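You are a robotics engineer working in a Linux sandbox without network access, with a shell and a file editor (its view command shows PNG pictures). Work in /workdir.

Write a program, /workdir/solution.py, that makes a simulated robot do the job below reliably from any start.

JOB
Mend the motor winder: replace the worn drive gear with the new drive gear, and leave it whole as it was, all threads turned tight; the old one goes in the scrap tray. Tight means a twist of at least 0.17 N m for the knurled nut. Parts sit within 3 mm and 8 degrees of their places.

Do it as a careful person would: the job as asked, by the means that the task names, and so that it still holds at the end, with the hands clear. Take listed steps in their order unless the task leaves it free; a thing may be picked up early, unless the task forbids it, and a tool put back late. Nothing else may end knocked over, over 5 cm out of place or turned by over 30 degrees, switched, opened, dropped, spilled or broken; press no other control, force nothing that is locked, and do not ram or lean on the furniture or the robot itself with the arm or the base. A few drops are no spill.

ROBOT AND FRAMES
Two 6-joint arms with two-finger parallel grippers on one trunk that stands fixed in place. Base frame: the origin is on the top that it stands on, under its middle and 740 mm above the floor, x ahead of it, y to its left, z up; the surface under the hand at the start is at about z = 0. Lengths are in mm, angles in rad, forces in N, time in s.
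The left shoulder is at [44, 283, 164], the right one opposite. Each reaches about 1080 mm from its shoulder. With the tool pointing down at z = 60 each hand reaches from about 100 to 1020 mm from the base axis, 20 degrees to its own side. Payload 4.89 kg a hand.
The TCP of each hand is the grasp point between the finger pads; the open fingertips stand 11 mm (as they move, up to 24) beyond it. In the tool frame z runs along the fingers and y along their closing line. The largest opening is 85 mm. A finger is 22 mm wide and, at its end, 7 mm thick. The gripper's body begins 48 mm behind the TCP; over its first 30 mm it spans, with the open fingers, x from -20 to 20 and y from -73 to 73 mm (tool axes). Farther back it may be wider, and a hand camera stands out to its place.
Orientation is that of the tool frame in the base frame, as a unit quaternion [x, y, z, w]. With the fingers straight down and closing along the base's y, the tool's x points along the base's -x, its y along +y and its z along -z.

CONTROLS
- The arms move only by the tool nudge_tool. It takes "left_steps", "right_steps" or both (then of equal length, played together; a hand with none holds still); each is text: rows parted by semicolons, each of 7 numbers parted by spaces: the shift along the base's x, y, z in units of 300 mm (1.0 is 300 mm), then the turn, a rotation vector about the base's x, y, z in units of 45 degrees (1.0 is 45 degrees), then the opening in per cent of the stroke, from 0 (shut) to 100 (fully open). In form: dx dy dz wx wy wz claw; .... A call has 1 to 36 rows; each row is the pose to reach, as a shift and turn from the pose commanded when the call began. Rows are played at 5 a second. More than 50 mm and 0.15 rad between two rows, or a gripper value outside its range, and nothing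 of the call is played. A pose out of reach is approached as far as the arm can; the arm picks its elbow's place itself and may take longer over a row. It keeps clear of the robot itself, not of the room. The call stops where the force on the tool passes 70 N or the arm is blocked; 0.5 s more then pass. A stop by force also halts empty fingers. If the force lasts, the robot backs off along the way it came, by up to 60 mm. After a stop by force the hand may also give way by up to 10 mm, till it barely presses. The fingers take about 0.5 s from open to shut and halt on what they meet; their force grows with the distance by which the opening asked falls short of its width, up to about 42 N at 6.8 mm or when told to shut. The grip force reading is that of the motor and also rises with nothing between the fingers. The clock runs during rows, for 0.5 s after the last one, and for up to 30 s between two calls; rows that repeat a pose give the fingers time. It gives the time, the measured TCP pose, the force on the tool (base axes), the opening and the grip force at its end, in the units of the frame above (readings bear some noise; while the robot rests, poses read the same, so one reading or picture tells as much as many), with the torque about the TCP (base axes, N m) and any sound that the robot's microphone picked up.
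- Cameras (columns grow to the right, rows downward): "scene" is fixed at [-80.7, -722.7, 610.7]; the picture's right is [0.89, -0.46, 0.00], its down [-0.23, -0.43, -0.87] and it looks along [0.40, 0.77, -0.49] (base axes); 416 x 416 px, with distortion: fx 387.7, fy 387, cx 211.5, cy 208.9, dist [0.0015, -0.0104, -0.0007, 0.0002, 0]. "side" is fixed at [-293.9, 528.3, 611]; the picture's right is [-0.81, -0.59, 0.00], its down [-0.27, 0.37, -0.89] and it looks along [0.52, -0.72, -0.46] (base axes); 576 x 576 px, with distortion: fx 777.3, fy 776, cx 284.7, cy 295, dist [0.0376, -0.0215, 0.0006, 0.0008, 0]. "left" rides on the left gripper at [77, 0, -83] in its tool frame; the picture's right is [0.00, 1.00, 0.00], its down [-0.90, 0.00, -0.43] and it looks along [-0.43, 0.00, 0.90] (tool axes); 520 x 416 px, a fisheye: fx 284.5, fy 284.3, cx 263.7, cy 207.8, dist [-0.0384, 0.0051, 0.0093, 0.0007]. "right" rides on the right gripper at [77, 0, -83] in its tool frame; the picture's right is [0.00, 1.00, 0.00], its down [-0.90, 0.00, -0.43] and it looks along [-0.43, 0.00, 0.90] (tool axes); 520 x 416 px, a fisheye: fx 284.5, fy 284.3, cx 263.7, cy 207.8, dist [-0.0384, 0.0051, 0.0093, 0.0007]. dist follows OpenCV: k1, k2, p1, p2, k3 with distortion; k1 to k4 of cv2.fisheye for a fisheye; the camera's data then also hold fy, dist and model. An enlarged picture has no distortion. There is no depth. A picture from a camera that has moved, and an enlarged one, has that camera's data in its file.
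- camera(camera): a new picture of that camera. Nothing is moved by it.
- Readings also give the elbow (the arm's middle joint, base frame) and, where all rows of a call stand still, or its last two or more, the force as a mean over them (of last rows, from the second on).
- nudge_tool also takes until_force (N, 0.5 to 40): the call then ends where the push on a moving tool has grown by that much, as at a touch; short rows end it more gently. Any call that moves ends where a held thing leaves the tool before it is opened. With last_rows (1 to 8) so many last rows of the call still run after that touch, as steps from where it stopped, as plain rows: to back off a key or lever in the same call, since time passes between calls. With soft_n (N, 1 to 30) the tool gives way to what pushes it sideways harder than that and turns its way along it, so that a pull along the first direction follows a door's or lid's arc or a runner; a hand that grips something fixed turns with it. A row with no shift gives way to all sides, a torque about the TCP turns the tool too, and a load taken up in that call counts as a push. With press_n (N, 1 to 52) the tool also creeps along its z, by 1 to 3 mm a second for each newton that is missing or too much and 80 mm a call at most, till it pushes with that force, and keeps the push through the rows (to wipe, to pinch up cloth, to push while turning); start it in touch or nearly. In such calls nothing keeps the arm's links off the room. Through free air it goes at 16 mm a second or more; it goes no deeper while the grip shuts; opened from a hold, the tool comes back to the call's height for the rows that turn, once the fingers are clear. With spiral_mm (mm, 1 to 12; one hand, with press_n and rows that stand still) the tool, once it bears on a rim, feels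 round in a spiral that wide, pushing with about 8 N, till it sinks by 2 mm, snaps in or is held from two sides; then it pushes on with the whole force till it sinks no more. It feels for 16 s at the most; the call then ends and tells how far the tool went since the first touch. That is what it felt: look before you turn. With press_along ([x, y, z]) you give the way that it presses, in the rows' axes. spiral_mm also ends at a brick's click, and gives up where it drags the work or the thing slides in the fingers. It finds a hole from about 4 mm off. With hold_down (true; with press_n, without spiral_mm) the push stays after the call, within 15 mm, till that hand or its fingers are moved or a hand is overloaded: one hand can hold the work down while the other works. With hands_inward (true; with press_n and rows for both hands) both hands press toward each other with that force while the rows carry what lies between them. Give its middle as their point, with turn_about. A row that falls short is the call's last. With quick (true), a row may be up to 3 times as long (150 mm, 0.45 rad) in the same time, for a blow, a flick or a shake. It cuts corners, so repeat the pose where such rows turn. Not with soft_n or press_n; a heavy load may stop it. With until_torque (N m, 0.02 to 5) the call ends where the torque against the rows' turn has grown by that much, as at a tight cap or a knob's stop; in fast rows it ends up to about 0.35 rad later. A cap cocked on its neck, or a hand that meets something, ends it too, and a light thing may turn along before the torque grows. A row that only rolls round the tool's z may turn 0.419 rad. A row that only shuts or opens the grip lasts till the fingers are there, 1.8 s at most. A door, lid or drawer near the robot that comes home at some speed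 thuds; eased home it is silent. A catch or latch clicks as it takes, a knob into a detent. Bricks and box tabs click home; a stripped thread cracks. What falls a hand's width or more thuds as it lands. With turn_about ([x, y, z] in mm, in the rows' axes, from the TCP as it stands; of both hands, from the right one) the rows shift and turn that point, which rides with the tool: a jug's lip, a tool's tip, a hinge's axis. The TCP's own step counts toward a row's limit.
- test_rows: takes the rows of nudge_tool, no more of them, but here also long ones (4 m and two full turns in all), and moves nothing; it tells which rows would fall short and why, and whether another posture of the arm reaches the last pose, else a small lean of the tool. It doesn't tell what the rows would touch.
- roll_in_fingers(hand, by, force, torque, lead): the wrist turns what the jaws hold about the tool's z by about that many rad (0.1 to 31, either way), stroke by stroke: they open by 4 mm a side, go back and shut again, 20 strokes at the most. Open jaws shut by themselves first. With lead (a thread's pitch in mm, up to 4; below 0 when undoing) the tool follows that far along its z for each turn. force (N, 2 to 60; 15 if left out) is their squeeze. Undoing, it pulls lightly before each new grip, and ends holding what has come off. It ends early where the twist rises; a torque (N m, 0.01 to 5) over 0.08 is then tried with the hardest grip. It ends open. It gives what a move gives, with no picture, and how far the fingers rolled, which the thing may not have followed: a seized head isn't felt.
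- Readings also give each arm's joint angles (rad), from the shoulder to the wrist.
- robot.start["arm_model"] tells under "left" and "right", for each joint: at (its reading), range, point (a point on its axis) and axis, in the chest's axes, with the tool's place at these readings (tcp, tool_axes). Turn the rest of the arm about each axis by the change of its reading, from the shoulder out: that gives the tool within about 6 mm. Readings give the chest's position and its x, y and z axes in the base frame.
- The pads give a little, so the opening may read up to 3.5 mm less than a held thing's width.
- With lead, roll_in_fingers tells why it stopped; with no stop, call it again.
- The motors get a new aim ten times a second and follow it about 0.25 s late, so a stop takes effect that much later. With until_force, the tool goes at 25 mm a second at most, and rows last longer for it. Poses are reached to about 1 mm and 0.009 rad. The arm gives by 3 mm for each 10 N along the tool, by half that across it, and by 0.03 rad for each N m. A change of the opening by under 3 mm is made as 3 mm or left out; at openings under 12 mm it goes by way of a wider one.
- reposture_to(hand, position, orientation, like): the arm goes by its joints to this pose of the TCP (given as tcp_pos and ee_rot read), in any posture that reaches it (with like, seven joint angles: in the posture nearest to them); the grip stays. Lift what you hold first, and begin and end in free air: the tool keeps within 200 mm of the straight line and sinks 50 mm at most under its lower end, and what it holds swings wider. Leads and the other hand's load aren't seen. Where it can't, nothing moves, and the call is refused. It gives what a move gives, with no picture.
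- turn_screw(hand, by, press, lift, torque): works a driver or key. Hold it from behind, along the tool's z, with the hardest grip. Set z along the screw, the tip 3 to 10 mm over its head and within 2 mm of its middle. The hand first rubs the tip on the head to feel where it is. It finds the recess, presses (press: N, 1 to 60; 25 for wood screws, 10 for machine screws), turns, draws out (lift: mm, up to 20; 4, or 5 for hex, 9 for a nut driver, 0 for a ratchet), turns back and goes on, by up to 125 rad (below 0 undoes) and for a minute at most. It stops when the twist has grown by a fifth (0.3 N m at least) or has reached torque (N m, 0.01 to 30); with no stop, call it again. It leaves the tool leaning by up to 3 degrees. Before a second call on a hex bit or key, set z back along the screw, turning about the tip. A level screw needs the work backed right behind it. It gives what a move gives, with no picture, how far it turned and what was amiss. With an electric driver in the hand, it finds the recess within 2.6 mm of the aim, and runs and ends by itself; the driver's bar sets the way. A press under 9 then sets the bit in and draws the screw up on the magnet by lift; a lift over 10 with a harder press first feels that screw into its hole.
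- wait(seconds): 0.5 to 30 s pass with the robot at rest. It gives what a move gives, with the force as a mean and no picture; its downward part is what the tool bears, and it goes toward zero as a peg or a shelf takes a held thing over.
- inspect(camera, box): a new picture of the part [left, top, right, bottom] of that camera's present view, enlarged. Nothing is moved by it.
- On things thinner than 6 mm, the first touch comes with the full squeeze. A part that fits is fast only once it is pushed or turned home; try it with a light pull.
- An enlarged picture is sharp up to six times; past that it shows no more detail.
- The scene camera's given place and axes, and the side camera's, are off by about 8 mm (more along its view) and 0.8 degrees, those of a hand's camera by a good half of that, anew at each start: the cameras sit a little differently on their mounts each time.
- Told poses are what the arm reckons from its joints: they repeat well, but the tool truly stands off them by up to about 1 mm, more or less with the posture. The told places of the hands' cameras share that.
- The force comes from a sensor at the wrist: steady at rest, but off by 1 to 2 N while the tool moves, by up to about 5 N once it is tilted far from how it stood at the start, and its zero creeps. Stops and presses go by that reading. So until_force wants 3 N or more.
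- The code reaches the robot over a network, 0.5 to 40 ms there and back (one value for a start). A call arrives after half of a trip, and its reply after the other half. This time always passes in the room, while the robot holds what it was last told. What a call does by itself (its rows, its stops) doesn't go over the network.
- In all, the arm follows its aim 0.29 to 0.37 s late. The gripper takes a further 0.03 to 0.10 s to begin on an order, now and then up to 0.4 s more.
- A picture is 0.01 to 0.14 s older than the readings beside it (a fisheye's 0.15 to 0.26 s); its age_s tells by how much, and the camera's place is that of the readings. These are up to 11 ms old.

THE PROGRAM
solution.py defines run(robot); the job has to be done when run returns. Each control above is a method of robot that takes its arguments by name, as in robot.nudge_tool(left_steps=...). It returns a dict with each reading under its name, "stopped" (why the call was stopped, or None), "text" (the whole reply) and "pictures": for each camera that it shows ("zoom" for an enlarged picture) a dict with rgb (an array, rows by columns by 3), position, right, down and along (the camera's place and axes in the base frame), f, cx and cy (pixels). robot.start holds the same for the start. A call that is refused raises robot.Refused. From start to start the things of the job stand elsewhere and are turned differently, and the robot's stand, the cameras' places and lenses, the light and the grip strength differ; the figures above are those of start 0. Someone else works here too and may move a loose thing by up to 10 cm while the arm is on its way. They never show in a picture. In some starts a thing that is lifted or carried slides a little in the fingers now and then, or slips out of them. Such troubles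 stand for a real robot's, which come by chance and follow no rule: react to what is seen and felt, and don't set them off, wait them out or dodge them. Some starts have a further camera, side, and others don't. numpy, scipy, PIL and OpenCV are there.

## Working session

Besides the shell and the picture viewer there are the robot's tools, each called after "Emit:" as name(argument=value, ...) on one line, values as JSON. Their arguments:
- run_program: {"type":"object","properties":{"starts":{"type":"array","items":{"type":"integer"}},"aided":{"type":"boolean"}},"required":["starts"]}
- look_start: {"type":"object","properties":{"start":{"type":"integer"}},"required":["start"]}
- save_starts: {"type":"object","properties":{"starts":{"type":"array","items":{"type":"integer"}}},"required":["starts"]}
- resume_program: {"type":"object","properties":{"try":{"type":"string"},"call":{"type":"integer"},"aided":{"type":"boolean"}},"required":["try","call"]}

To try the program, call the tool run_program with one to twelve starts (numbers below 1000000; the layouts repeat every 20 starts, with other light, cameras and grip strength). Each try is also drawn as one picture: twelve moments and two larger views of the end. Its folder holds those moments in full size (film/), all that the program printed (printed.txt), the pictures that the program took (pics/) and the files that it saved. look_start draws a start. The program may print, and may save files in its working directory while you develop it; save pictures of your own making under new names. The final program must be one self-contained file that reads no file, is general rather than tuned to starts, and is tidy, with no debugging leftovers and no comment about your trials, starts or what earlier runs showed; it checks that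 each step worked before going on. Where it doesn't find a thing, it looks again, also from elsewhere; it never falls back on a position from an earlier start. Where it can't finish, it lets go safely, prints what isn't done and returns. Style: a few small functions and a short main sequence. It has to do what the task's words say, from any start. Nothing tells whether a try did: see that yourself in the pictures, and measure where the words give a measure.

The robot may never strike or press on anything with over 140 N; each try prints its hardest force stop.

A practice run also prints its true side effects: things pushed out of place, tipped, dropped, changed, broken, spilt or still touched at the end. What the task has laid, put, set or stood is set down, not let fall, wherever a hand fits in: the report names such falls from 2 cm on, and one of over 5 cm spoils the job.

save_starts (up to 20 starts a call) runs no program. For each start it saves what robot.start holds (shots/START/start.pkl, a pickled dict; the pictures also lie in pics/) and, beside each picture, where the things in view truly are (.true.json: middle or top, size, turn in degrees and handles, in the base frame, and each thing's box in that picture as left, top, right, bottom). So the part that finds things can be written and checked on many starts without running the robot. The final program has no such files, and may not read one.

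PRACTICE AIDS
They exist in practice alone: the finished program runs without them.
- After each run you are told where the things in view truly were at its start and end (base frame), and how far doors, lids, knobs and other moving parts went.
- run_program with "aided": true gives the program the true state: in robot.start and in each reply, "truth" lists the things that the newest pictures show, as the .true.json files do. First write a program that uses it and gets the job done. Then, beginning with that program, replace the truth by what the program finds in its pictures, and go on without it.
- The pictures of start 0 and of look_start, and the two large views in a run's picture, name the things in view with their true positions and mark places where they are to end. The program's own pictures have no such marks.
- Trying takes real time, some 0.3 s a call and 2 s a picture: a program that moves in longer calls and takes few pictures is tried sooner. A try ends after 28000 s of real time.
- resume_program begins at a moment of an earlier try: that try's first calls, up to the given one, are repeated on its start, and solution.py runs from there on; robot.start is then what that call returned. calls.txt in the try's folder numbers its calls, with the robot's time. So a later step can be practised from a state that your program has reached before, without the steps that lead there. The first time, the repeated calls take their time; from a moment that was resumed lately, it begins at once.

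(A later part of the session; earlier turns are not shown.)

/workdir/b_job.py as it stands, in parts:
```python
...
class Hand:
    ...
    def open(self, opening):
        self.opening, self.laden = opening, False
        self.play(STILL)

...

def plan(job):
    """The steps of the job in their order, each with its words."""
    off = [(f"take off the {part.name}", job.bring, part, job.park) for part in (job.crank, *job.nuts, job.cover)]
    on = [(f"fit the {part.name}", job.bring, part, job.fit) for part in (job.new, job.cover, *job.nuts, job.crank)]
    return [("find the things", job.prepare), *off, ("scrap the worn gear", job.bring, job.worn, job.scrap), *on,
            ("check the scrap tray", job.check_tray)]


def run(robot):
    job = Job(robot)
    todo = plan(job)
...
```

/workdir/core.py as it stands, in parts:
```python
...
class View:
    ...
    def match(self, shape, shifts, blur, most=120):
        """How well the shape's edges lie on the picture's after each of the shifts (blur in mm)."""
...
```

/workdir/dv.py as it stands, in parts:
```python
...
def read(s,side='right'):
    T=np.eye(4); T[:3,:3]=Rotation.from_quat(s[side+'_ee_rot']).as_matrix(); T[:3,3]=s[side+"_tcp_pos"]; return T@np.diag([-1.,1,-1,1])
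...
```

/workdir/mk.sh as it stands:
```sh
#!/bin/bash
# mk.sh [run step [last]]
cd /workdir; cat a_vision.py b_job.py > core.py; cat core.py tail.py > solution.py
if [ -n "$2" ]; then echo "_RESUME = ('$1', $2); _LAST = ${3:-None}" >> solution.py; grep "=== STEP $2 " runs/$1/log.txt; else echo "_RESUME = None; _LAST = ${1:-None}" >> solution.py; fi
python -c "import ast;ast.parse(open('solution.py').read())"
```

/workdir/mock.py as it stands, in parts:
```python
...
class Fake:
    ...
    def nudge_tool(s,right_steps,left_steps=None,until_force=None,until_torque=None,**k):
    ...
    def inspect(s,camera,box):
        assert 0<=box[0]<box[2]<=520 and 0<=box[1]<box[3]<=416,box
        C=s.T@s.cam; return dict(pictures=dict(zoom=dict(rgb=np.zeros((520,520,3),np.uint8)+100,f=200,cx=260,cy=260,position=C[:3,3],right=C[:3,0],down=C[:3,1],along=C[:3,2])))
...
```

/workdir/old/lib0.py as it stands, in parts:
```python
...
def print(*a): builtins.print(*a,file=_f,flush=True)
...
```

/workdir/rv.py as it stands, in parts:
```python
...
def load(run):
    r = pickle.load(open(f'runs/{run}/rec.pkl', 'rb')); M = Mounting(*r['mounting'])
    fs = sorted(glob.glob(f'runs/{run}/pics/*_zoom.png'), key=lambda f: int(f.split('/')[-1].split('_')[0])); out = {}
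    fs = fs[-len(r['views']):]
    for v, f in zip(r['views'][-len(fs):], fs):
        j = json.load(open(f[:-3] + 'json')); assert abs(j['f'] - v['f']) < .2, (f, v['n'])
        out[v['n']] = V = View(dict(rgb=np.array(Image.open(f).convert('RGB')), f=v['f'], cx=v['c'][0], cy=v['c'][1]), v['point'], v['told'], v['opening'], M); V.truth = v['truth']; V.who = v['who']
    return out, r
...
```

View /workdir/tmp_227.png

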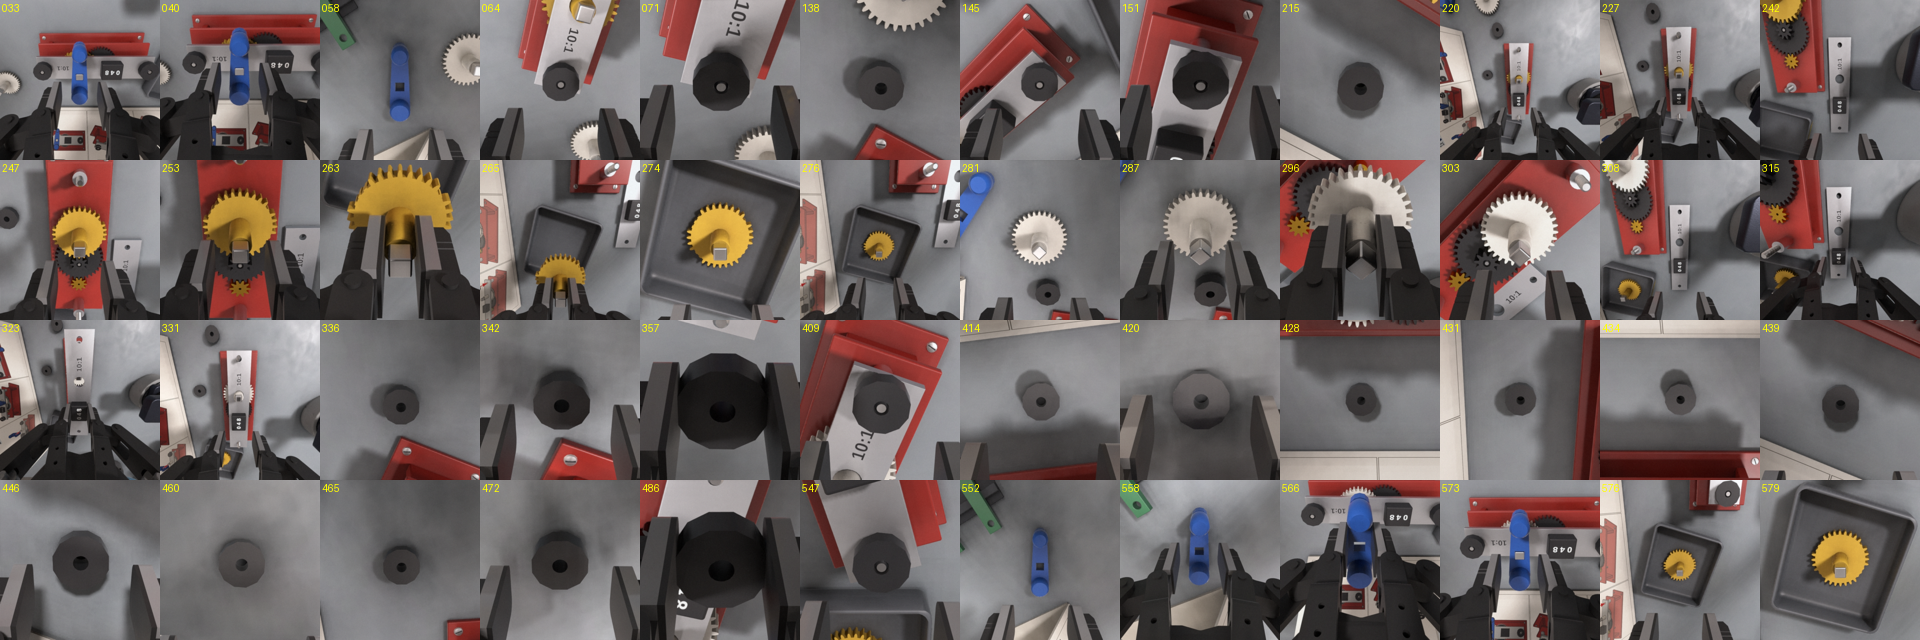

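```bash
cd /workdir && for n in 215 414 420 439 446 460 465; do echo $n $(cat runs/034_start227/pics/${n}_zoom.json | tr -d ' \n' | cut -c1-170); done; ls shots | tr '\n' ' '; python3 - <<'EOF'
import json,glob
for s in range(20):
    for f in glob.glob(f'/workdir/shots/{s}/**/*.true.json',recursive=True):
        d=json.load(open(f)); d=d if isinstance(d,list) else d.get('things',d)
        L=[t for t in d if t['name']=='winder leaflet']
        if L: print(s,{k:v for k,v in L[0].items() if k not in('box','name')}); break
EOF
```

```text
215 {"position":[218.0,-98.6,233.5],"right":[-0.5016,0.8651,-0.0027],"down":[0.782,0.4546,0.4264],"along":[0.37,0.2117,-0.9046],"f":1458.0,"cx":239.0,"cy":456.3,"age_s":0.187
414 {"position":[310.0,-63.9,254.0],"right":[-0.1246,-0.9923,-0.0012],"down":[-0.9871,0.1238,0.1017],"along":[-0.1007,0.0139,-0.9949],"f":1232.5,"cx":246.8,"cy":277.3,"age_s"
420 {"position":[319.4,-65.1,151.7],"right":[-0.1251,-0.9922,-0.0011],"down":[-0.987,0.1244,0.1019],"along":[-0.101,0.0137,-0.9948],"f":1115.4,"cx":247.8,"cy":133.4,"age_s":0
439 {"position":[237.8,-78.2,244.5],"right":[-0.3899,0.9207,-0.0169],"down":[0.8824,0.3788,0.279],"along":[0.2633,0.0939,-0.9602],"f":1192.9,"cx":235.6,"cy":371.6,"age_s":0.1
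446 {"position":[232.4,-78.8,143.6],"right":[-0.3819,0.9241,-0.0175],"down":[0.8861,0.3714,0.2772],"along":[0.2627,0.0903,-0.9606],"f":1102.2,"cx":248.0,"cy":164.5,"age_s":0.
460 {"position":[215.1,-180.6,244.7],"right":[-0.0008,1.0,-0.0035],"down":[0.9641,0.0018,0.2657],"along":[0.2657,-0.0031,-0.9641],"f":1497.2,"cx":238.5,"cy":357.8,"age_s":0.1
465 {"position":[262.8,-256.6,232.8],"right":[-0.9972,0.0752,0.0026],"down":[0.0692,0.9022,0.4257],"along":[0.0297,0.4246,-0.9049],"f":1159.5,"cx":249.5,"cy":417.6,"age_s":0.
0 1 10 11 12 13 14 15 16 17 18 19 2 3 4 5 6 7 8 9 0 {'centre': [553.0, -70.0, 133.0], 'size': [420.0, 193.0, 265.0], 'yaw': -90.0, 'tilt': 0, 'foot_top_z': [0.0, 265.0]}
1 {'centre': [465.0, 26.0, 133.0], 'size': [420.0, 193.0, 265.0], 'yaw': -94.0, 'tilt': 0, 'foot_top_z': [0.0, 265.0]}
2 {'centre': [528.0, 97.0, 133.0], 'size': [420.0, 193.0, 265.0], 'yaw': -83.0, 'tilt': 0, 'foot_top_z': [0.0, 265.0]}
3 {'centre': [584.0, 12.0, 133.0], 'size': [420.0, 193.0, 265.0], 'yaw': -93.0, 'tilt': 0, 'foot_top_z': [0.0, 265.0]}
4 {'centre': [581.0, 66.0, 133.0], 'size': [420.0, 193.0, 265.0], 'yaw': -87.0, 'tilt': 0, 'foot_top_z': [0.0, 265.0]}
5 {'centre': [493.0, 65.0, 133.0], 'size': [420.0, 193.0, 265.0], 'yaw': -94.0, 'tilt': 0, 'foot_top_z': [0.0, 265.0]}
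6 {'centre': [488.0, 52.0, 133.0], 'size': [420.0, 193.0, 265.0], 'yaw': -88.0, 'tilt': 0, 'foot_top_z': [0.0, 265.0]}
7 {'centre': [427.0, 55.0, 133.0], 'size': [420.0, 193.0, 265.0], 'yaw': -90.0, 'tilt': 0, 'foot_top_z': [0.0, 265.0]}
8 {'centre': [507.0, 53.0, 133.0], 'size': [420.0, 193.0, 265.0], 'yaw': -88.0, 'tilt': 0, 'foot_top_z': [0.0, 265.0]}
9 {'centre': [527.0, 38.0, 133.0], 'size': [420.0, 193.0, 265.0], 'yaw': -87.0, 'tilt': 0, 'foot_top_z': [0.0, 265.0]}
10 {'centre': [510.0, 98.0, 133.0], 'size': [420.0, 193.0, 265.0], 'yaw': -96.0, 'tilt': 0, 'foot_top_z': [0.0, 265.0]}
11 {'centre': [497.0, 81.0, 133.0], 'size': [420.0, 193.0, 265.0], 'yaw': -89.0, 'tilt': 0, 'foot_top_z': [0.0, 265.0]}
12 {'centre': [468.0, -45.0, 133.0], 'size': [420.0, 193.0, 265.0], 'yaw': -95.0, 'tilt': 0, 'foot_top_z': [0.0, 265.0]}
13 {'centre': [537.0, 68.0, 133.0], 'size': [420.0, 193.0, 265.0], 'yaw': -89.0, 'tilt': 0, 'foot_top_z': [0.0, 265.0]}
14 {'centre': [477.0, -29.0, 133.0], 'size': [420.0, 193.0, 265.0], 'yaw': -96.0, 'tilt': 0, 'foot_top_z': [0.0, 265.0]}
15 {'centre': [497.0, 19.0, 133.0], 'size': [420.0, 193.0, 265.0], 'yaw': -95.0, 'tilt': 0, 'foot_top_z': [0.0, 265.0]}
16 {'centre': [485.0, 13.0, 133.0], 'size': [420.0, 193.0, 265.0], 'yaw': -92.0, 'tilt': 0, 'foot_top_z': [0.0, 265.0]}
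17 {'centre': [537.0, -99.0, 133.0], 'size': [420.0, 193.0, 265.0], 'yaw': -91.0, 'tilt': 0, 'foot_top_z': [0.0, 265.0]}
18 {'centre': [499.0, 164.0, 133.0], 'size': [420.0, 193.0, 265.0], 'yaw': -80.0, 'tilt': 0, 'foot_top_z': [0.0, 265.0]}
19 {'centre': [564.0, 76.0, 133.0], 'size': [420.0, 193.0, 265.0], 'yaw': -90.0, 'tilt': 0, 'foot_top_z': [0.0, 265.0]}
```

```bash
cd /workdir && ls *.png | tr '\n' ' '; echo; grep -il leaflet *.md *.txt 2>/dev/null; ls runs/034_start227/film; python3 - <<'EOF'
from PIL import Image
import glob
fs=sorted(glob.glob('runs/034_start227/pics/*_zoom.png'))[:8]
W=Image.new('RGB',(1600,800))
for i,f in enumerate(fs): W.paste(Image.open(f).resize((400,400)),(400*(i%4),400*(i//4)))
W.save('tmp_227.png')
EOF
```

```text
m1.png m2.png m3.png m4.png m_scene.png tmp_207.png tmp_227.png 
00_0s.png
01_46s.png
02_91s.png
03_117s.png
04_153s.png
05_214s.png
06_267s.png
07_370s.png
08_459s.png
09_571s.png
10_793s.png
11_838s.png
```

```bash
cd /workdir && cat > solution.py <<'EOF'
import numpy as np
from scipy.spatial.transform import Rotation
def run(robot):
    # turn the right hand so that its camera looks at the leaflet
    goal = np.array([250, -70, 330]) - np.array(robot.start["right_tcp_pos"])
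    up = [[*(goal * k / 12 / 300), 0, 0, 0, 100] for k in range(1, 13)]
    robot.nudge_tool(left_steps=";".join("0 %.4f %.4f 0 0 0 100" % (k / 36, k / 40) for k in range(1, 13)),
                     right_steps=";".join(" ".join("%.4f" % v for v in r) for r in up))
    robot.nudge_tool(right_steps=";".join("0 0 0 0 %.4f 0 100" % (-k / 10) for k in range(1, 11)))
    robot.nudge_tool(right_steps="0 0 0 0 0 0 100")
    robot.camera(camera="right")
    for b in ([60, 40, 270, 250], [250, 40, 460, 250]):
        robot.inspect(camera="right", box=b)
EOF
ls runs/00[1-5]*/pics | head -60; ls start0/pics
```

```text
runs/002_start4/pics:
000_left.json
000_left.png
000_right.json
000_right.png
000_scene.json
000_scene.png
000_side.json
000_side.png
003_right.json
003_right.png
004_zoom.json
004_zoom.png
005_zoom.json
005_zoom.png
006_zoom.json
006_zoom.png

runs/003_start4/pics:
000_left.json
000_left.png
000_right.json
000_right.png
000_scene.json
000_scene.png
000_side.json
000_side.png
003_right.json
003_right.png
005_right.json
005_right.png
006_zoom.json
006_zoom.png
007_zoom.json
007_zoom.png
008_zoom.json
008_zoom.png
009_zoom.json
009_zoom.png
012_right.json
012_right.png
013_zoom.json
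013_zoom.png
014_zoom.json
014_zoom.png
015_zoom.json
015_zoom.png
016_zoom.json
016_zoom.png
018_right.json
018_right.png
019_zoom.json
019_zoom.png
020_zoom.json
020_zoom.png
021_zoom.json
021_zoom.png
022_zoom.json
022_zoom.png
025_right.json
000_left.json
000_left.png
000_right.json
000_right.png
000_scene.json
000_scene.png
000_side.json
000_side.png
```

View /workdir/runs/034_start227/film/11_838s.png

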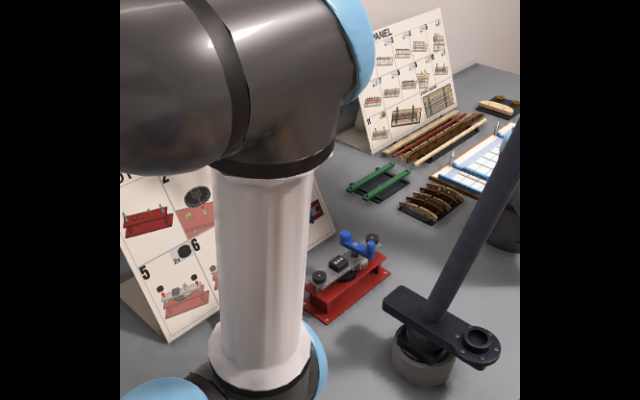

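```bash
cd /workdir && python3 - <<'EOF'
s=open('b_job.py').read()
old=s[s.index("def plan(job):"):s.index("def run(robot):")]
new='''def plan(job):
    """The steps of the job, each with its words. The parts go back in reverse, so each has the room it had before."""
    parts = [job.crank, *job.nuts, job.cover]
    off = [(f"take off the {part.name}", job.bring, part, job.park) for part in parts]
    on = [(f"fit the {part.name}", job.bring, part, job.fit) for part in (job.new, *parts[::-1])]
    return [("find the things", job.prepare), *off, ("scrap the worn gear", job.bring, job.worn, job.scrap), *on,
            ("check the scrap tray", job.check_tray)]


'''
s=s.replace(old,new)
open('b_job.py','w').write(s)
EOF
./mk.sh; awk 'length>120' core.py; cat ev.sh lg.sh
```

```text
#!/bin/bash
# ev.sh run [from to] : condensed log of events
W=${W:-175} ./lg.sh $1 ${2:-0} ${3:-12} | grep -vE "TEST every|find.travel.go|find.look.look|survey|regrip|unscrew|tighten|screw_on.roll|go_over.travel|take.travel|let_go|sees.look|rise.go" | sed -E 's/ from guess.*in hand/ ih/; s/ F \[/ F[/; s/\{.force.: [0-9]+\}//; s/the force on the tool//'
#!/bin/bash
# lg.sh run from-step to-step
awk -v a=$2 -v b=${3:-$2} '/^=== STEP/{s=$3} s>=a && s<=b' /workdir/runs/$1/log.txt | sed -E 's/ [a-z_]+\.([a-z_]+\.[a-z_]+\.[a-z_]+) / \1 /; s/STOP stopped in row ([0-9]+) \(right hand\): (.{22}).*(heard.*)/STOP\1 \2 \3/; s/STOP stopped in row ([0-9]+) \(right hand\): (.{22}).*/STOP\1 \2/; s/until_//; s/, /,/g; s/bring\.//' | grep -v "look t[0-9]" | cut -c1-${W:-170}
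```

Emit:
run_program(starts=[247,267,287,241,232,234,236,226,225,228,223,224])

```text
start 247: the program ran to its end; ended at 804 s after 491 calls; force stops 0; side effects: none; picture: runs/035_start247/film.png
truly, at the start (base frame, mm): double gear middle [202.0, -30.0, 56.0], turned -90.0 degrees; new drive gear middle [266.0, -208.0, 22.0], turned -35.0 degrees; winder cover middle [202.0, -40.0, 76.0], turned -90.0 degrees; winder crank middle [197.0, -62.0, 104.0], turned 180.0 degrees; knurled nut middle [202.0, 32.0, 77.0], turned -90.0 degrees; knurled nut middle [202.0, -112.0, 77.0], turned -90.0 degrees; worn drive gear middle [202.0, -62.0, 77.0], turned -90.0 degrees; scrap tray top [251.0, 132.0, 4.0], turned -106.0 degrees; winder leaflet middle [427.0, 55.0, 133.0], turned -90.0 degrees; clamp bar middle [407.0, -365.0, 16.0], turned 0.0 degrees; clamp bar middle [357.0, -365.0, 16.0], turned 0.0 degrees; scrap tray middle [251.0, 132.0, 15.0], turned -106.0 degrees; wing rib middle [242.0, -328.0, 18.0], turned -90.0 degrees
truly, at the end (base frame, mm): double gear middle [202.0, -30.0, 56.0], turned -90.0 degrees; new drive gear middle [202.0, -62.0, 77.0], turned 0.0 degrees; winder cover middle [202.0, -40.0, 75.0], turned -90.0 degrees; winder crank middle [197.0, -62.0, 104.0], turned 180.0 degrees; knurled nut middle [202.0, 32.0, 77.0], turned 122.0 degrees; knurled nut middle [202.0, -112.0, 77.0], turned -159.0 degrees; worn drive gear middle [250.0, 133.0, 26.0], turned -84.0 degrees; scrap tray top [251.0, 132.0, 4.0], turned -106.0 degrees; winder leaflet middle [427.0, 55.0, 133.0], turned -90.0 degrees; winding hook middle [202.0, 2.0, 38.0], turned to 0.0 degrees (shut 0.0, open 360.0); scrap tray middle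 [251.0, 132.0, 15.0], turned -106.0 degrees
truly, parts that move: winding hook turns from 0 (shut) to 360 (open) degrees: 0 at the start, 0 to 0 on the way, 0 at the end
Trying again: the part slipped out of the fingers.
finished 491 804.4

start 267: the program ran to its end; ended at 723 s after 466 calls; force stops 0; side effects: none; picture: runs/035_start267/film.png
truly, at the start (base frame, mm): double gear middle [202.0, -30.0, 56.0], turned -90.0 degrees; new drive gear middle [266.0, -208.0, 22.0], turned -35.0 degrees; winder cover middle [202.0, -40.0, 76.0], turned -90.0 degrees; winder crank middle [197.0, -62.0, 104.0], turned 180.0 degrees; knurled nut middle [202.0, 32.0, 77.0], turned -90.0 degrees; knurled nut middle [202.0, -112.0, 77.0], turned -90.0 degrees; worn drive gear middle [202.0, -62.0, 77.0], turned -90.0 degrees; scrap tray top [251.0, 132.0, 4.0], turned -106.0 degrees; clamp bar middle [407.0, -365.0, 16.0], turned 0.0 degrees; winder leaflet middle [427.0, 55.0, 133.0], turned -90.0 degrees; clamp bar middle [357.0, -365.0, 16.0], turned 0.0 degrees; wing rib middle [242.0, -328.0, 18.0], turned -90.0 degrees; root rib middle [242.0, -355.0, 18.0], turned -90.0 degrees; wing rib middle [242.0, -382.0, 18.0], turned -90.0 degrees; root rib middle [242.0, -409.0, 18.0], turned -90.0 degrees
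truly, at the end (base frame, mm): double gear middle [202.0, -30.0, 56.0], turned -90.0 degrees; new drive gear middle [202.0, -62.0, 77.0], turned 0.0 degrees; winder cover middle [202.0, -40.0, 75.0], turned -90.0 degrees; winder crank middle [197.0, -62.0, 104.0], turned -180.0 degrees; knurled nut middle [202.0, 32.0, 77.0], turned 145.0 degrees; knurled nut middle [202.0, -112.0, 77.0], turned 121.0 degrees; worn drive gear middle [251.0, 133.0, 26.0], turned -90.0 degrees; scrap tray top [251.0, 132.0, 4.0], turned -106.0 degrees; winder leaflet middle [427.0, 55.0, 133.0], turned -90.0 degrees; winding hook middle [202.0, 2.0, 38.0], turned to 0.0 degrees (shut 0.0, open 360.0); scrap tray middle [251.0, 132.0, 15.0], turned -106.0 degrees
truly, parts that move: winding hook turns from 0 (shut) to 360 (open) degrees: 0 at the start, 0 to 0 on the way, 0 at the end
finished 466 722.8

start 287: the program ran to its end; ended at 745 s after 471 calls; force stops 0; side effects: none; picture: runs/035_start287/film.png
truly, at the start (base frame, mm): double gear middle [202.0, -30.0, 56.0], turned -90.0 degrees; new drive gear middle [266.0, -208.0, 22.0], turned -35.0 degrees; winder cover middle [202.0, -40.0, 76.0], turned -90.0 degrees; winder crank middle [197.0, -62.0, 104.0], turned 180.0 degrees; knurled nut middle [202.0, 32.0, 77.0], turned -90.0 degrees; knurled nut middle [202.0, -112.0, 77.0], turned -90.0 degrees; worn drive gear middle [202.0, -62.0, 77.0], turned -90.0 degrees; scrap tray top [251.0, 132.0, 4.0], turned -106.0 degrees; winder leaflet middle [427.0, 55.0, 133.0], turned -90.0 degrees; clamp bar middle [407.0, -365.0, 16.0], turned 0.0 degrees; clamp bar middle [357.0, -365.0, 16.0], turned 0.0 degrees
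truly, at the end (base frame, mm): double gear middle [202.0, -30.0, 56.0], turned -90.0 degrees; new drive gear middle [202.0, -62.0, 77.0], turned -90.0 degrees; winder cover middle [202.0, -40.0, 75.0], turned -90.0 degrees; winder crank middle [197.0, -62.0, 104.0], turned -180.0 degrees; knurled nut middle [202.0, 32.0, 77.0], turned -132.0 degrees; knurled nut middle [202.0, -112.0, 77.0], turned 148.0 degrees; worn drive gear middle [251.0, 132.0, 26.0], turned -90.0 degrees; scrap tray top [251.0, 132.0, 4.0], turned -106.0 degrees; winder leaflet middle [427.0, 55.0, 133.0], turned -90.0 degrees; scrap tray middle [251.0, 132.0, 15.0], turned -106.0 degrees
truly, parts that move: winding hook turns from 0 (shut) to 360 (open) degrees: 0 at the start, 0 to 0 on the way, 0 at the end
finished 471 745.2

start 241: the program ran to its end; ended at 997 s after 584 calls; force stops 0; side effects: none; picture: runs/035_start241/film.png
truly, at the start (base frame, mm): double gear middle [202.0, -30.0, 56.0], turned -90.0 degrees; new drive gear middle [231.0, -249.0, 22.0], turned 123.0 degrees; winder cover middle [202.0, -40.0, 76.0], turned -90.0 degrees; winder crank middle [197.0, -62.0, 104.0], turned 180.0 degrees; knurled nut middle [202.0, 32.0, 77.0], turned -90.0 degrees; knurled nut middle [202.0, -112.0, 77.0], turned -90.0 degrees; worn drive gear middle [202.0, -62.0, 77.0], turned -90.0 degrees; scrap tray top [125.0, 157.0, 4.0], turned -69.0 degrees; winder leaflet middle [465.0, 26.0, 133.0], turned -94.0 degrees; clamp bar middle [407.0, -365.0, 16.0], turned 0.0 degrees; clamp bar middle [357.0, -365.0, 16.0], turned 0.0 degrees
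truly, at the end (base frame, mm): double gear middle [202.0, -30.0, 56.0], turned -90.0 degrees; new drive gear middle [202.0, -62.0, 77.0], turned 0.0 degrees; winder cover middle [202.0, -40.0, 75.0], turned -90.0 degrees; winder crank middle [197.0, -62.0, 104.0], turned -180.0 degrees; knurled nut middle [202.0, 32.0, 77.0], turned 115.0 degrees; knurled nut middle [202.0, -112.0, 77.0], turned 29.0 degrees; worn drive gear middle [126.0, 158.0, 26.0], turned -45.0 degrees; scrap tray top [125.0, 157.0, 4.0], turned -69.0 degrees; winder leaflet middle [465.0, 26.0, 133.0], turned -94.0 degrees; scrap tray middle [125.0, 157.0, 15.0], turned -69.0 degrees
truly, parts that move: winding hook turns from 0 (shut) to 360 (open) degrees: 0 at the start, 0 to 0 on the way, 0 at the end
Trying again: the part slipped out of the fingers.
Trying again: the part slipped out of the fingers.
Trying again: the part slipped out of the fingers.
Trying again: the part slipped out of the fingers.
finished 584 997.4

start 232: the program ran to its end; ended at 766 s after 473 calls; force stops 0; side effects: none; picture: runs/035_start232/film.png
truly, at the start (base frame, mm): double gear middle [202.0, -30.0, 56.0], turned -90.0 degrees; new drive gear middle [79.0, -72.0, 22.0], turned -157.0 degrees; winder cover middle [202.0, -40.0, 76.0], turned -90.0 degrees; winder crank middle [197.0, -62.0, 104.0], turned 180.0 degrees; knurled nut middle [202.0, 32.0, 77.0], turned -90.0 degrees; knurled nut middle [202.0, -112.0, 77.0], turned -90.0 degrees; worn drive gear middle [202.0, -62.0, 77.0], turned -90.0 degrees; scrap tray top [143.0, 125.0, 4.0], turned -68.0 degrees; winder leaflet middle [468.0, -45.0, 133.0], turned -95.0 degrees; clamp bar middle [407.0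, -365.0, 16.0], turned 0.0 degrees; clamp bar middle [357.0, -365.0, 16.0], turned 0.0 degrees; wing rib middle [242.0, -328.0, 18.0], turned -90.0 degrees
truly, at the end (base frame, mm): double gear middle [202.0, -30.0, 56.0], turned -90.0 degrees; new drive gear middle [202.0, -62.0, 77.0], turned 90.0 degrees; winder cover middle [201.0, -40.0, 75.0], turned -90.0 degrees; winder crank middle [197.0, -62.0, 104.0], turned 180.0 degrees; knurled nut middle [202.0, 32.0, 77.0], turned 151.0 degrees; knurled nut middle [202.0, -112.0, 77.0], turned 120.0 degrees; worn drive gear middle [143.0, 125.0, 26.0], turned -90.0 degrees; scrap tray top [143.0, 125.0, 4.0], turned -68.0 degrees; winder leaflet middle [468.0, -45.0, 133.0], turned -95.0 degrees; scrap tray middle [143.0, 125.0, 15.0], turned -68.0 degrees
truly, parts that move: winding hook turns from 0 (shut) to 360 (open) degrees: 0 at the start, 0 to 0 on the way, 0 at the end
finished 473 765.7

start 234: the program ran to its end; ended at 734 s after 461 calls; force stops 0; side effects: none; picture: runs/035_start234/film.png
truly, at the start (base frame, mm): double gear middle [202.0, -30.0, 56.0], turned -90.0 degrees; new drive gear middle [302.0, 54.0, 22.0], turned 56.0 degrees; winder cover middle [202.0, -40.0, 76.0], turned -90.0 degrees; winder crank middle [197.0, -62.0, 104.0], turned 180.0 degrees; knurled nut middle [202.0, 32.0, 77.0], turned -90.0 degrees; knurled nut middle [202.0, -112.0, 77.0], turned -90.0 degrees; worn drive gear middle [202.0, -62.0, 77.0], turned -90.0 degrees; scrap tray top [254.0, 181.0, 4.0], turned -69.0 degrees; winder leaflet middle [477.0, -29.0, 133.0], turned -96.0 degrees; clamp bar middle [407.0, -365.0, 16.0], turned 0.0 degrees; clamp bar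 middle [357.0, -365.0, 16.0], turned 0.0 degrees
truly, at the end (base frame, mm): double gear middle [202.0, -30.0, 56.0], turned -90.0 degrees; new drive gear middle [202.0, -62.0, 77.0], turned 90.0 degrees; winder cover middle [202.0, -40.0, 75.0], turned -90.0 degrees; winder crank middle [198.0, -62.0, 104.0], turned -180.0 degrees; knurled nut middle [202.0, 32.0, 77.0], turned 146.0 degrees; knurled nut middle [202.0, -112.0, 77.0], turned 143.0 degrees; worn drive gear middle [254.0, 181.0, 26.0], turned -90.0 degrees; scrap tray top [254.0, 181.0, 4.0], turned -69.0 degrees; winder leaflet middle [477.0, -29.0, 133.0], turned -96.0 degrees; scrap tray middle [254.0, 181.0, 15.0], turned -69.0 degrees
truly, parts that move: winding hook turns from 0 (shut) to 360 (open) degrees: 0 at the start, 0 to 0 on the way, 0 at the end
finished 461 734.3

start 236: the program ran to its end; ended at 738 s after 464 calls; force stops 0; side effects: none; picture: runs/035_start236/film.png
truly, at the start (base frame, mm): double gear middle [202.0, -30.0, 56.0], turned -90.0 degrees; new drive gear middle [107.0, -25.0, 22.0], turned 79.0 degrees; winder cover middle [202.0, -40.0, 76.0], turned -90.0 degrees; winder crank middle [197.0, -62.0, 104.0], turned 180.0 degrees; knurled nut middle [202.0, 32.0, 77.0], turned -90.0 degrees; knurled nut middle [202.0, -112.0, 77.0], turned -90.0 degrees; worn drive gear middle [202.0, -62.0, 77.0], turned -90.0 degrees; scrap tray top [160.0, 123.0, 4.0], turned -93.0 degrees; winder leaflet middle [485.0, 13.0, 133.0], turned -92.0 degrees; clamp bar middle [407.0, -365.0, 16.0], turned 0.0 degrees; clamp bar middle [357.0, -365.0, 16.0], turned 0.0 degrees
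truly, at the end (base frame, mm): double gear middle [202.0, -30.0, 56.0], turned -90.0 degrees; new drive gear middle [202.0, -62.0, 77.0], turned 0.0 degrees; winder cover middle [202.0, -39.0, 75.0], turned -90.0 degrees; winder crank middle [198.0, -62.0, 104.0], turned -180.0 degrees; knurled nut middle [202.0, 32.0, 77.0], turned -32.0 degrees; knurled nut middle [202.0, -112.0, 77.0], turned 144.0 degrees; worn drive gear middle [160.0, 124.0, 26.0], turned -90.0 degrees; scrap tray top [160.0, 123.0, 4.0], turned -93.0 degrees; winding hook middle [202.0, 2.0, 38.0], turned to 0.0 degrees (shut 0.0, open 360.0); winder leaflet middle [485.0, 13.0, 133.0], turned -92.0 degrees; scrap tray middle [160.0, 123.0, 15.0], turned -93.0 degrees
truly, parts that move: winding hook turns from 0 (shut) to 360 (open) degrees: 0 at the start, 0 to 0 on the way, 0 at the end
finished 464 737.7

start 226: the program ran to its end; ended at 793 s after 494 calls; force stops 0; side effects: none; picture: runs/035_start226/film.png
truly, at the start (base frame, mm): double gear middle [202.0, -30.0, 56.0], turned -90.0 degrees; new drive gear middle [299.0, 51.0, 22.0], turned -146.0 degrees; winder cover middle [202.0, -40.0, 76.0], turned -90.0 degrees; winder crank middle [197.0, -62.0, 104.0], turned 180.0 degrees; knurled nut middle [202.0, 32.0, 77.0], turned -90.0 degrees; knurled nut middle [202.0, -112.0, 77.0], turned -90.0 degrees; worn drive gear middle [202.0, -62.0, 77.0], turned -90.0 degrees; scrap tray top [165.0, 161.0, 4.0], turned -68.0 degrees; winder leaflet middle [488.0, 52.0, 133.0], turned -88.0 degrees; clamp bar middle [407.0, -365.0, 16.0], turned 0.0 degrees; clamp bar middle [357.0, -365.0, 16.0], turned 0.0 degrees
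truly, at the end (base frame, mm): double gear middle [202.0, -30.0, 56.0], turned -90.0 degrees; new drive gear middle [202.0, -62.0, 77.0], turned -90.0 degrees; winder cover middle [202.0, -40.0, 75.0], turned -90.0 degrees; winder crank middle [198.0, -62.0, 104.0], turned -180.0 degrees; knurled nut middle [202.0, 32.0, 77.0], turned -151.0 degrees; knurled nut middle [202.0, -112.0, 77.0], turned 173.0 degrees; worn drive gear middle [164.0, 161.0, 26.0], turned -46.0 degrees; scrap tray top [165.0, 161.0, 4.0], turned -68.0 degrees; winding hook middle [202.0, 2.0, 38.0], turned to 0.0 degrees (shut 0.0, open 360.0); winder leaflet middle [488.0, 52.0, 133.0], turned -88.0 degrees; scrap tray middle [165.0, 161.0, 15.0], turned -68.0 degrees
truly, parts that move: winding hook turns from 0 (shut) to 360 (open) degrees: 0 at the start, 0 to 0 on the way, 0 at the end
Trying again: the part slipped out of the fingers.
finished 494 792.5

start 225: the program ran to its end; ended at 771 s after 475 calls; force stops 0; side effects: none; picture: runs/035_start225/film.png
truly, at the start (base frame, mm): double gear middle [202.0, -30.0, 56.0], turned -90.0 degrees; new drive gear middle [361.0, -200.0, 22.0], turned 74.0 degrees; winder cover middle [202.0, -40.0, 76.0], turned -90.0 degrees; winder crank middle [197.0, -62.0, 104.0], turned 180.0 degrees; knurled nut middle [202.0, 32.0, 77.0], turned -90.0 degrees; knurled nut middle [202.0, -112.0, 77.0], turned -90.0 degrees; worn drive gear middle [202.0, -62.0, 77.0], turned -90.0 degrees; scrap tray top [130.0, 104.0, 4.0], turned -117.0 degrees; winder leaflet middle [493.0, 65.0, 133.0], turned -94.0 degrees; clamp bar middle [407.0, -365.0, 16.0], turned 0.0 degrees; clamp bar middle [357.0, -365.0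, 16.0], turned 0.0 degrees
truly, at the end (base frame, mm): double gear middle [202.0, -30.0, 56.0], turned -90.0 degrees; new drive gear middle [202.0, -62.0, 77.0], turned 90.0 degrees; winder cover middle [202.0, -39.0, 75.0], turned -90.0 degrees; winder crank middle [197.0, -62.0, 104.0], turned -180.0 degrees; knurled nut middle [202.0, 32.0, 77.0], turned -148.0 degrees; knurled nut middle [202.0, -112.0, 77.0], turned 143.0 degrees; worn drive gear middle [130.0, 104.0, 26.0], turned -92.0 degrees; scrap tray top [130.0, 104.0, 4.0], turned -117.0 degrees; winding hook middle [202.0, 2.0, 38.0], turned to 0.0 degrees (shut 0.0, open 360.0); winder leaflet middle [493.0, 65.0, 133.0], turned -94.0 degrees; scrap tray middle [130.0, 104.0, 15.0], turned -117.0 degrees
truly, parts that move: winding hook turns from 0 (shut) to 360 (open) degrees: 0 at the start, 0 to 0 on the way, 0 at the end
finished 475 770.8

start 228: the program ran to its end; ended at 772 s after 488 calls; force stops 0; side effects: none; picture: runs/035_start228/film.png
truly, at the start (base frame, mm): double gear middle [202.0, -30.0, 56.0], turned -90.0 degrees; new drive gear middle [176.0, -184.0, 22.0], turned 102.0 degrees; winder cover middle [202.0, -40.0, 76.0], turned -90.0 degrees; winder crank middle [197.0, -62.0, 104.0], turned 180.0 degrees; knurled nut middle [202.0, 32.0, 77.0], turned -90.0 degrees; knurled nut middle [202.0, -112.0, 77.0], turned -90.0 degrees; worn drive gear middle [202.0, -62.0, 77.0], turned -90.0 degrees; scrap tray top [251.0, 173.0, 4.0], turned -129.0 degrees; winder leaflet middle [507.0, 53.0, 133.0], turned -88.0 degrees; clamp bar middle [407.0, -365.0, 16.0], turned 0.0 degrees; clamp bar middle [357.0, -365.0, 16.0], turned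 0.0 degrees
truly, at the end (base frame, mm): double gear middle [202.0, -30.0, 56.0], turned -90.0 degrees; new drive gear middle [202.0, -62.0, 77.0], turned 90.0 degrees; winder cover middle [202.0, -40.0, 75.0], turned -90.0 degrees; winder crank middle [197.0, -62.0, 104.0], turned -180.0 degrees; knurled nut middle [202.0, 32.0, 77.0], turned 174.0 degrees; knurled nut middle [202.0, -112.0, 77.0], turned 175.0 degrees; worn drive gear middle [251.0, 173.0, 26.0], turned -90.0 degrees; scrap tray top [251.0, 173.0, 4.0], turned -129.0 degrees; winder leaflet middle [507.0, 53.0, 133.0], turned -88.0 degrees; scrap tray middle [251.0, 173.0, 15.0], turned -129.0 degrees
truly, parts that move: winding hook turns from 0 (shut) to 360 (open) degrees: 0 at the start, 0 to 0 on the way, 0 at the end
finished 488 771.5

start 223: the program ran to its end; ended at 771 s after 477 calls; force stops 0; side effects: none; picture: runs/035_start223/film.png
truly, at the start (base frame, mm): double gear middle [252.0, 20.0, 56.0], turned -90.0 degrees; new drive gear middle [216.0, -168.0, 22.0], turned -17.0 degrees; winder cover middle [252.0, 10.0, 76.0], turned -90.0 degrees; winder crank middle [247.0, -12.0, 104.0], turned 180.0 degrees; knurled nut middle [252.0, 82.0, 77.0], turned -90.0 degrees; knurled nut middle [252.0, -62.0, 77.0], turned -90.0 degrees; worn drive gear middle [252.0, -12.0, 77.0], turned -90.0 degrees; scrap tray top [369.0, 87.0, 4.0], turned 143.0 degrees; winder leaflet middle [584.0, 12.0, 133.0], turned -93.0 degrees; clamp bar middle [457.0, -315.0, 16.0], turned 0.0 degrees; clamp bar middle [407.0, -315.0, 16.0], turned 0.0 degrees; scrap tray middle [369.0, 87.0, 15.0], turned 143.0 degrees; wing rib middle [292.0, -278.0, 18.0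], turned -90.0 degrees; root rib middle [292.0, -305.0, 18.0], turned -90.0 degrees; wing rib middle [292.0, -332.0, 18.0], turned -90.0 degrees
truly, at the end (base frame, mm): double gear middle [252.0, 20.0, 56.0], turned -90.0 degrees; new drive gear middle [252.0, -12.0, 77.0], turned 90.0 degrees; winder cover middle [252.0, 9.0, 75.0], turned -90.0 degrees; winder crank middle [248.0, -12.0, 104.0], turned 180.0 degrees; knurled nut middle [252.0, 82.0, 77.0], turned 85.0 degrees; knurled nut middle [252.0, -62.0, 77.0], turned 122.0 degrees; worn drive gear middle [369.0, 88.0, 26.0], turned -90.0 degrees; scrap tray top [369.0, 87.0, 4.0], turned 143.0 degrees; scrap tray middle [369.0, 87.0, 15.0], turned 143.0 degrees; winder leaflet middle [584.0, 12.0, 133.0], turned -93.0 degrees
truly, parts that move: winding hook turns from 0 (shut) to 360 (open) degrees: 0 at the start, 0 to 0 on the way, 0 at the end
finished 477 771.0

start 224: the program ran to its end; ended at 741 s after 468 calls; force stops 0; side effects: none; picture: runs/035_start224/film.png
truly, at the start (base frame, mm): double gear middle [252.0, 70.0, 56.0], turned -90.0 degrees; new drive gear middle [362.0, 8.0, 22.0], turned 39.0 degrees; winder cover middle [252.0, 60.0, 76.0], turned -90.0 degrees; winder crank middle [247.0, 38.0, 104.0], turned 180.0 degrees; knurled nut middle [252.0, 132.0, 77.0], turned -90.0 degrees; knurled nut middle [252.0, -12.0, 77.0], turned -90.0 degrees; worn drive gear middle [252.0, 38.0, 77.0], turned -90.0 degrees; scrap tray top [290.0, 279.0, 4.0], turned -155.0 degrees; winder leaflet middle [581.0, 66.0, 133.0], turned -87.0 degrees; wing rib middle [292.0, -228.0, 18.0], turned -90.0 degrees; clamp bar middle [407.0, -265.0, 16.0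], turned 0.0 degrees; clamp bar middle [457.0, -265.0, 16.0], turned 0.0 degrees; root rib middle [292.0, -255.0, 18.0], turned -90.0 degrees
truly, at the end (base frame, mm): double gear middle [252.0, 70.0, 56.0], turned -90.0 degrees; new drive gear middle [252.0, 38.0, 77.0], turned 90.0 degrees; winder cover middle [252.0, 60.0, 75.0], turned -90.0 degrees; winder crank middle [247.0, 38.0, 104.0], turned 180.0 degrees; knurled nut middle [252.0, 132.0, 77.0], turned 120.0 degrees; knurled nut middle [252.0, -12.0, 77.0], turned 177.0 degrees; worn drive gear middle [292.0, 280.0, 26.0], turned -89.0 degrees; scrap tray top [290.0, 279.0, 4.0], turned -155.0 degrees; winder leaflet middle [581.0, 66.0, 133.0], turned -87.0 degrees
truly, parts that move: winding hook turns from 0 (shut) to 360 (open) degrees: 0 at the start, 0 to 0 on the way, 0 at the end
finished 468 741.4
```

```bash
cd /workdir && python3 - <<'EOF'
import re,glob,numpy as np
for f in sorted(glob.glob('runs/035_*/log.txt')):
    L=open(f).read().split('\n'); step=''; tz={}; hi=[]; rooms=[]; q=[]
    for l in L:
        if l.startswith('=== STEP'): step=int(l.split()[2])
        m=re.match(r'(\d+) (\S+) t\d+ (\S+) (\S+) (\S+) y(\S+) .*F \[(.*?)\] Tz (\S+) op (\S+)',l)
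        if m:
            F=np.array(eval(m.group(7)))
            if 'tighten' in m.group(2): tz[step]=float(m.group(8))
            if np.linalg.norm(F)>14: hi.append((step,m.group(1),m.group(2).split('.')[-2:],F.round().tolist()))
        m=re.match(r'\s+CHOSE.*room (\S+) lean (\S+)',l)
        if m and float(m.group(1))<3.5: rooms.append((step,float(m.group(1))))
        m=re.match(r'\s+FIT (\S+) (\S+)',l)
        if m and float(m.group(2))<0.47: q.append((step,m.group(1),m.group(2)))
    print(f.split('/')[1],'twist',tz,'rooms',rooms,'lowq',q); 
    for h in hi[:6]: print('     ',h)
EOF
```

```text
035_start223 twist {8: 0.36, 9: 0.33} rooms [] lowq []
035_start224 twist {8: 0.31, 9: 0.37} rooms [] lowq [(5, 'TRAY', '0.46')]
035_start225 twist {8: 0.34, 9: 0.36} rooms [(2, 1.1)] lowq []
035_start226 twist {8: 0.39, 9: 0.47} rooms [] lowq []
035_start228 twist {8: 0.38, 9: 0.46} rooms [] lowq []
035_start232 twist {8: 0.4, 9: 0.38} rooms [(6, -3.9), (6, -8.1)] lowq []
035_start234 twist {8: 0.43, 9: 0.44} rooms [] lowq []
035_start236 twist {8: 0.36, 9: 0.44} rooms [(6, 3.1), (6, 1.9)] lowq []
035_start241 twist {8: 0.35, 9: 0.37} rooms [] lowq []
035_start247 twist {8: 0.31, 9: 0.48} rooms [(8, -1.6), (8, -1.6), (8, -3.2), (8, -3.1)] lowq []
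035_start267 twist {8: 0.37, 9: 0.3} rooms [] lowq []
035_start287 twist {8: 0.32, 9: 0.35} rooms [(8, -2.0), (8, -2.0)] lowq []
```

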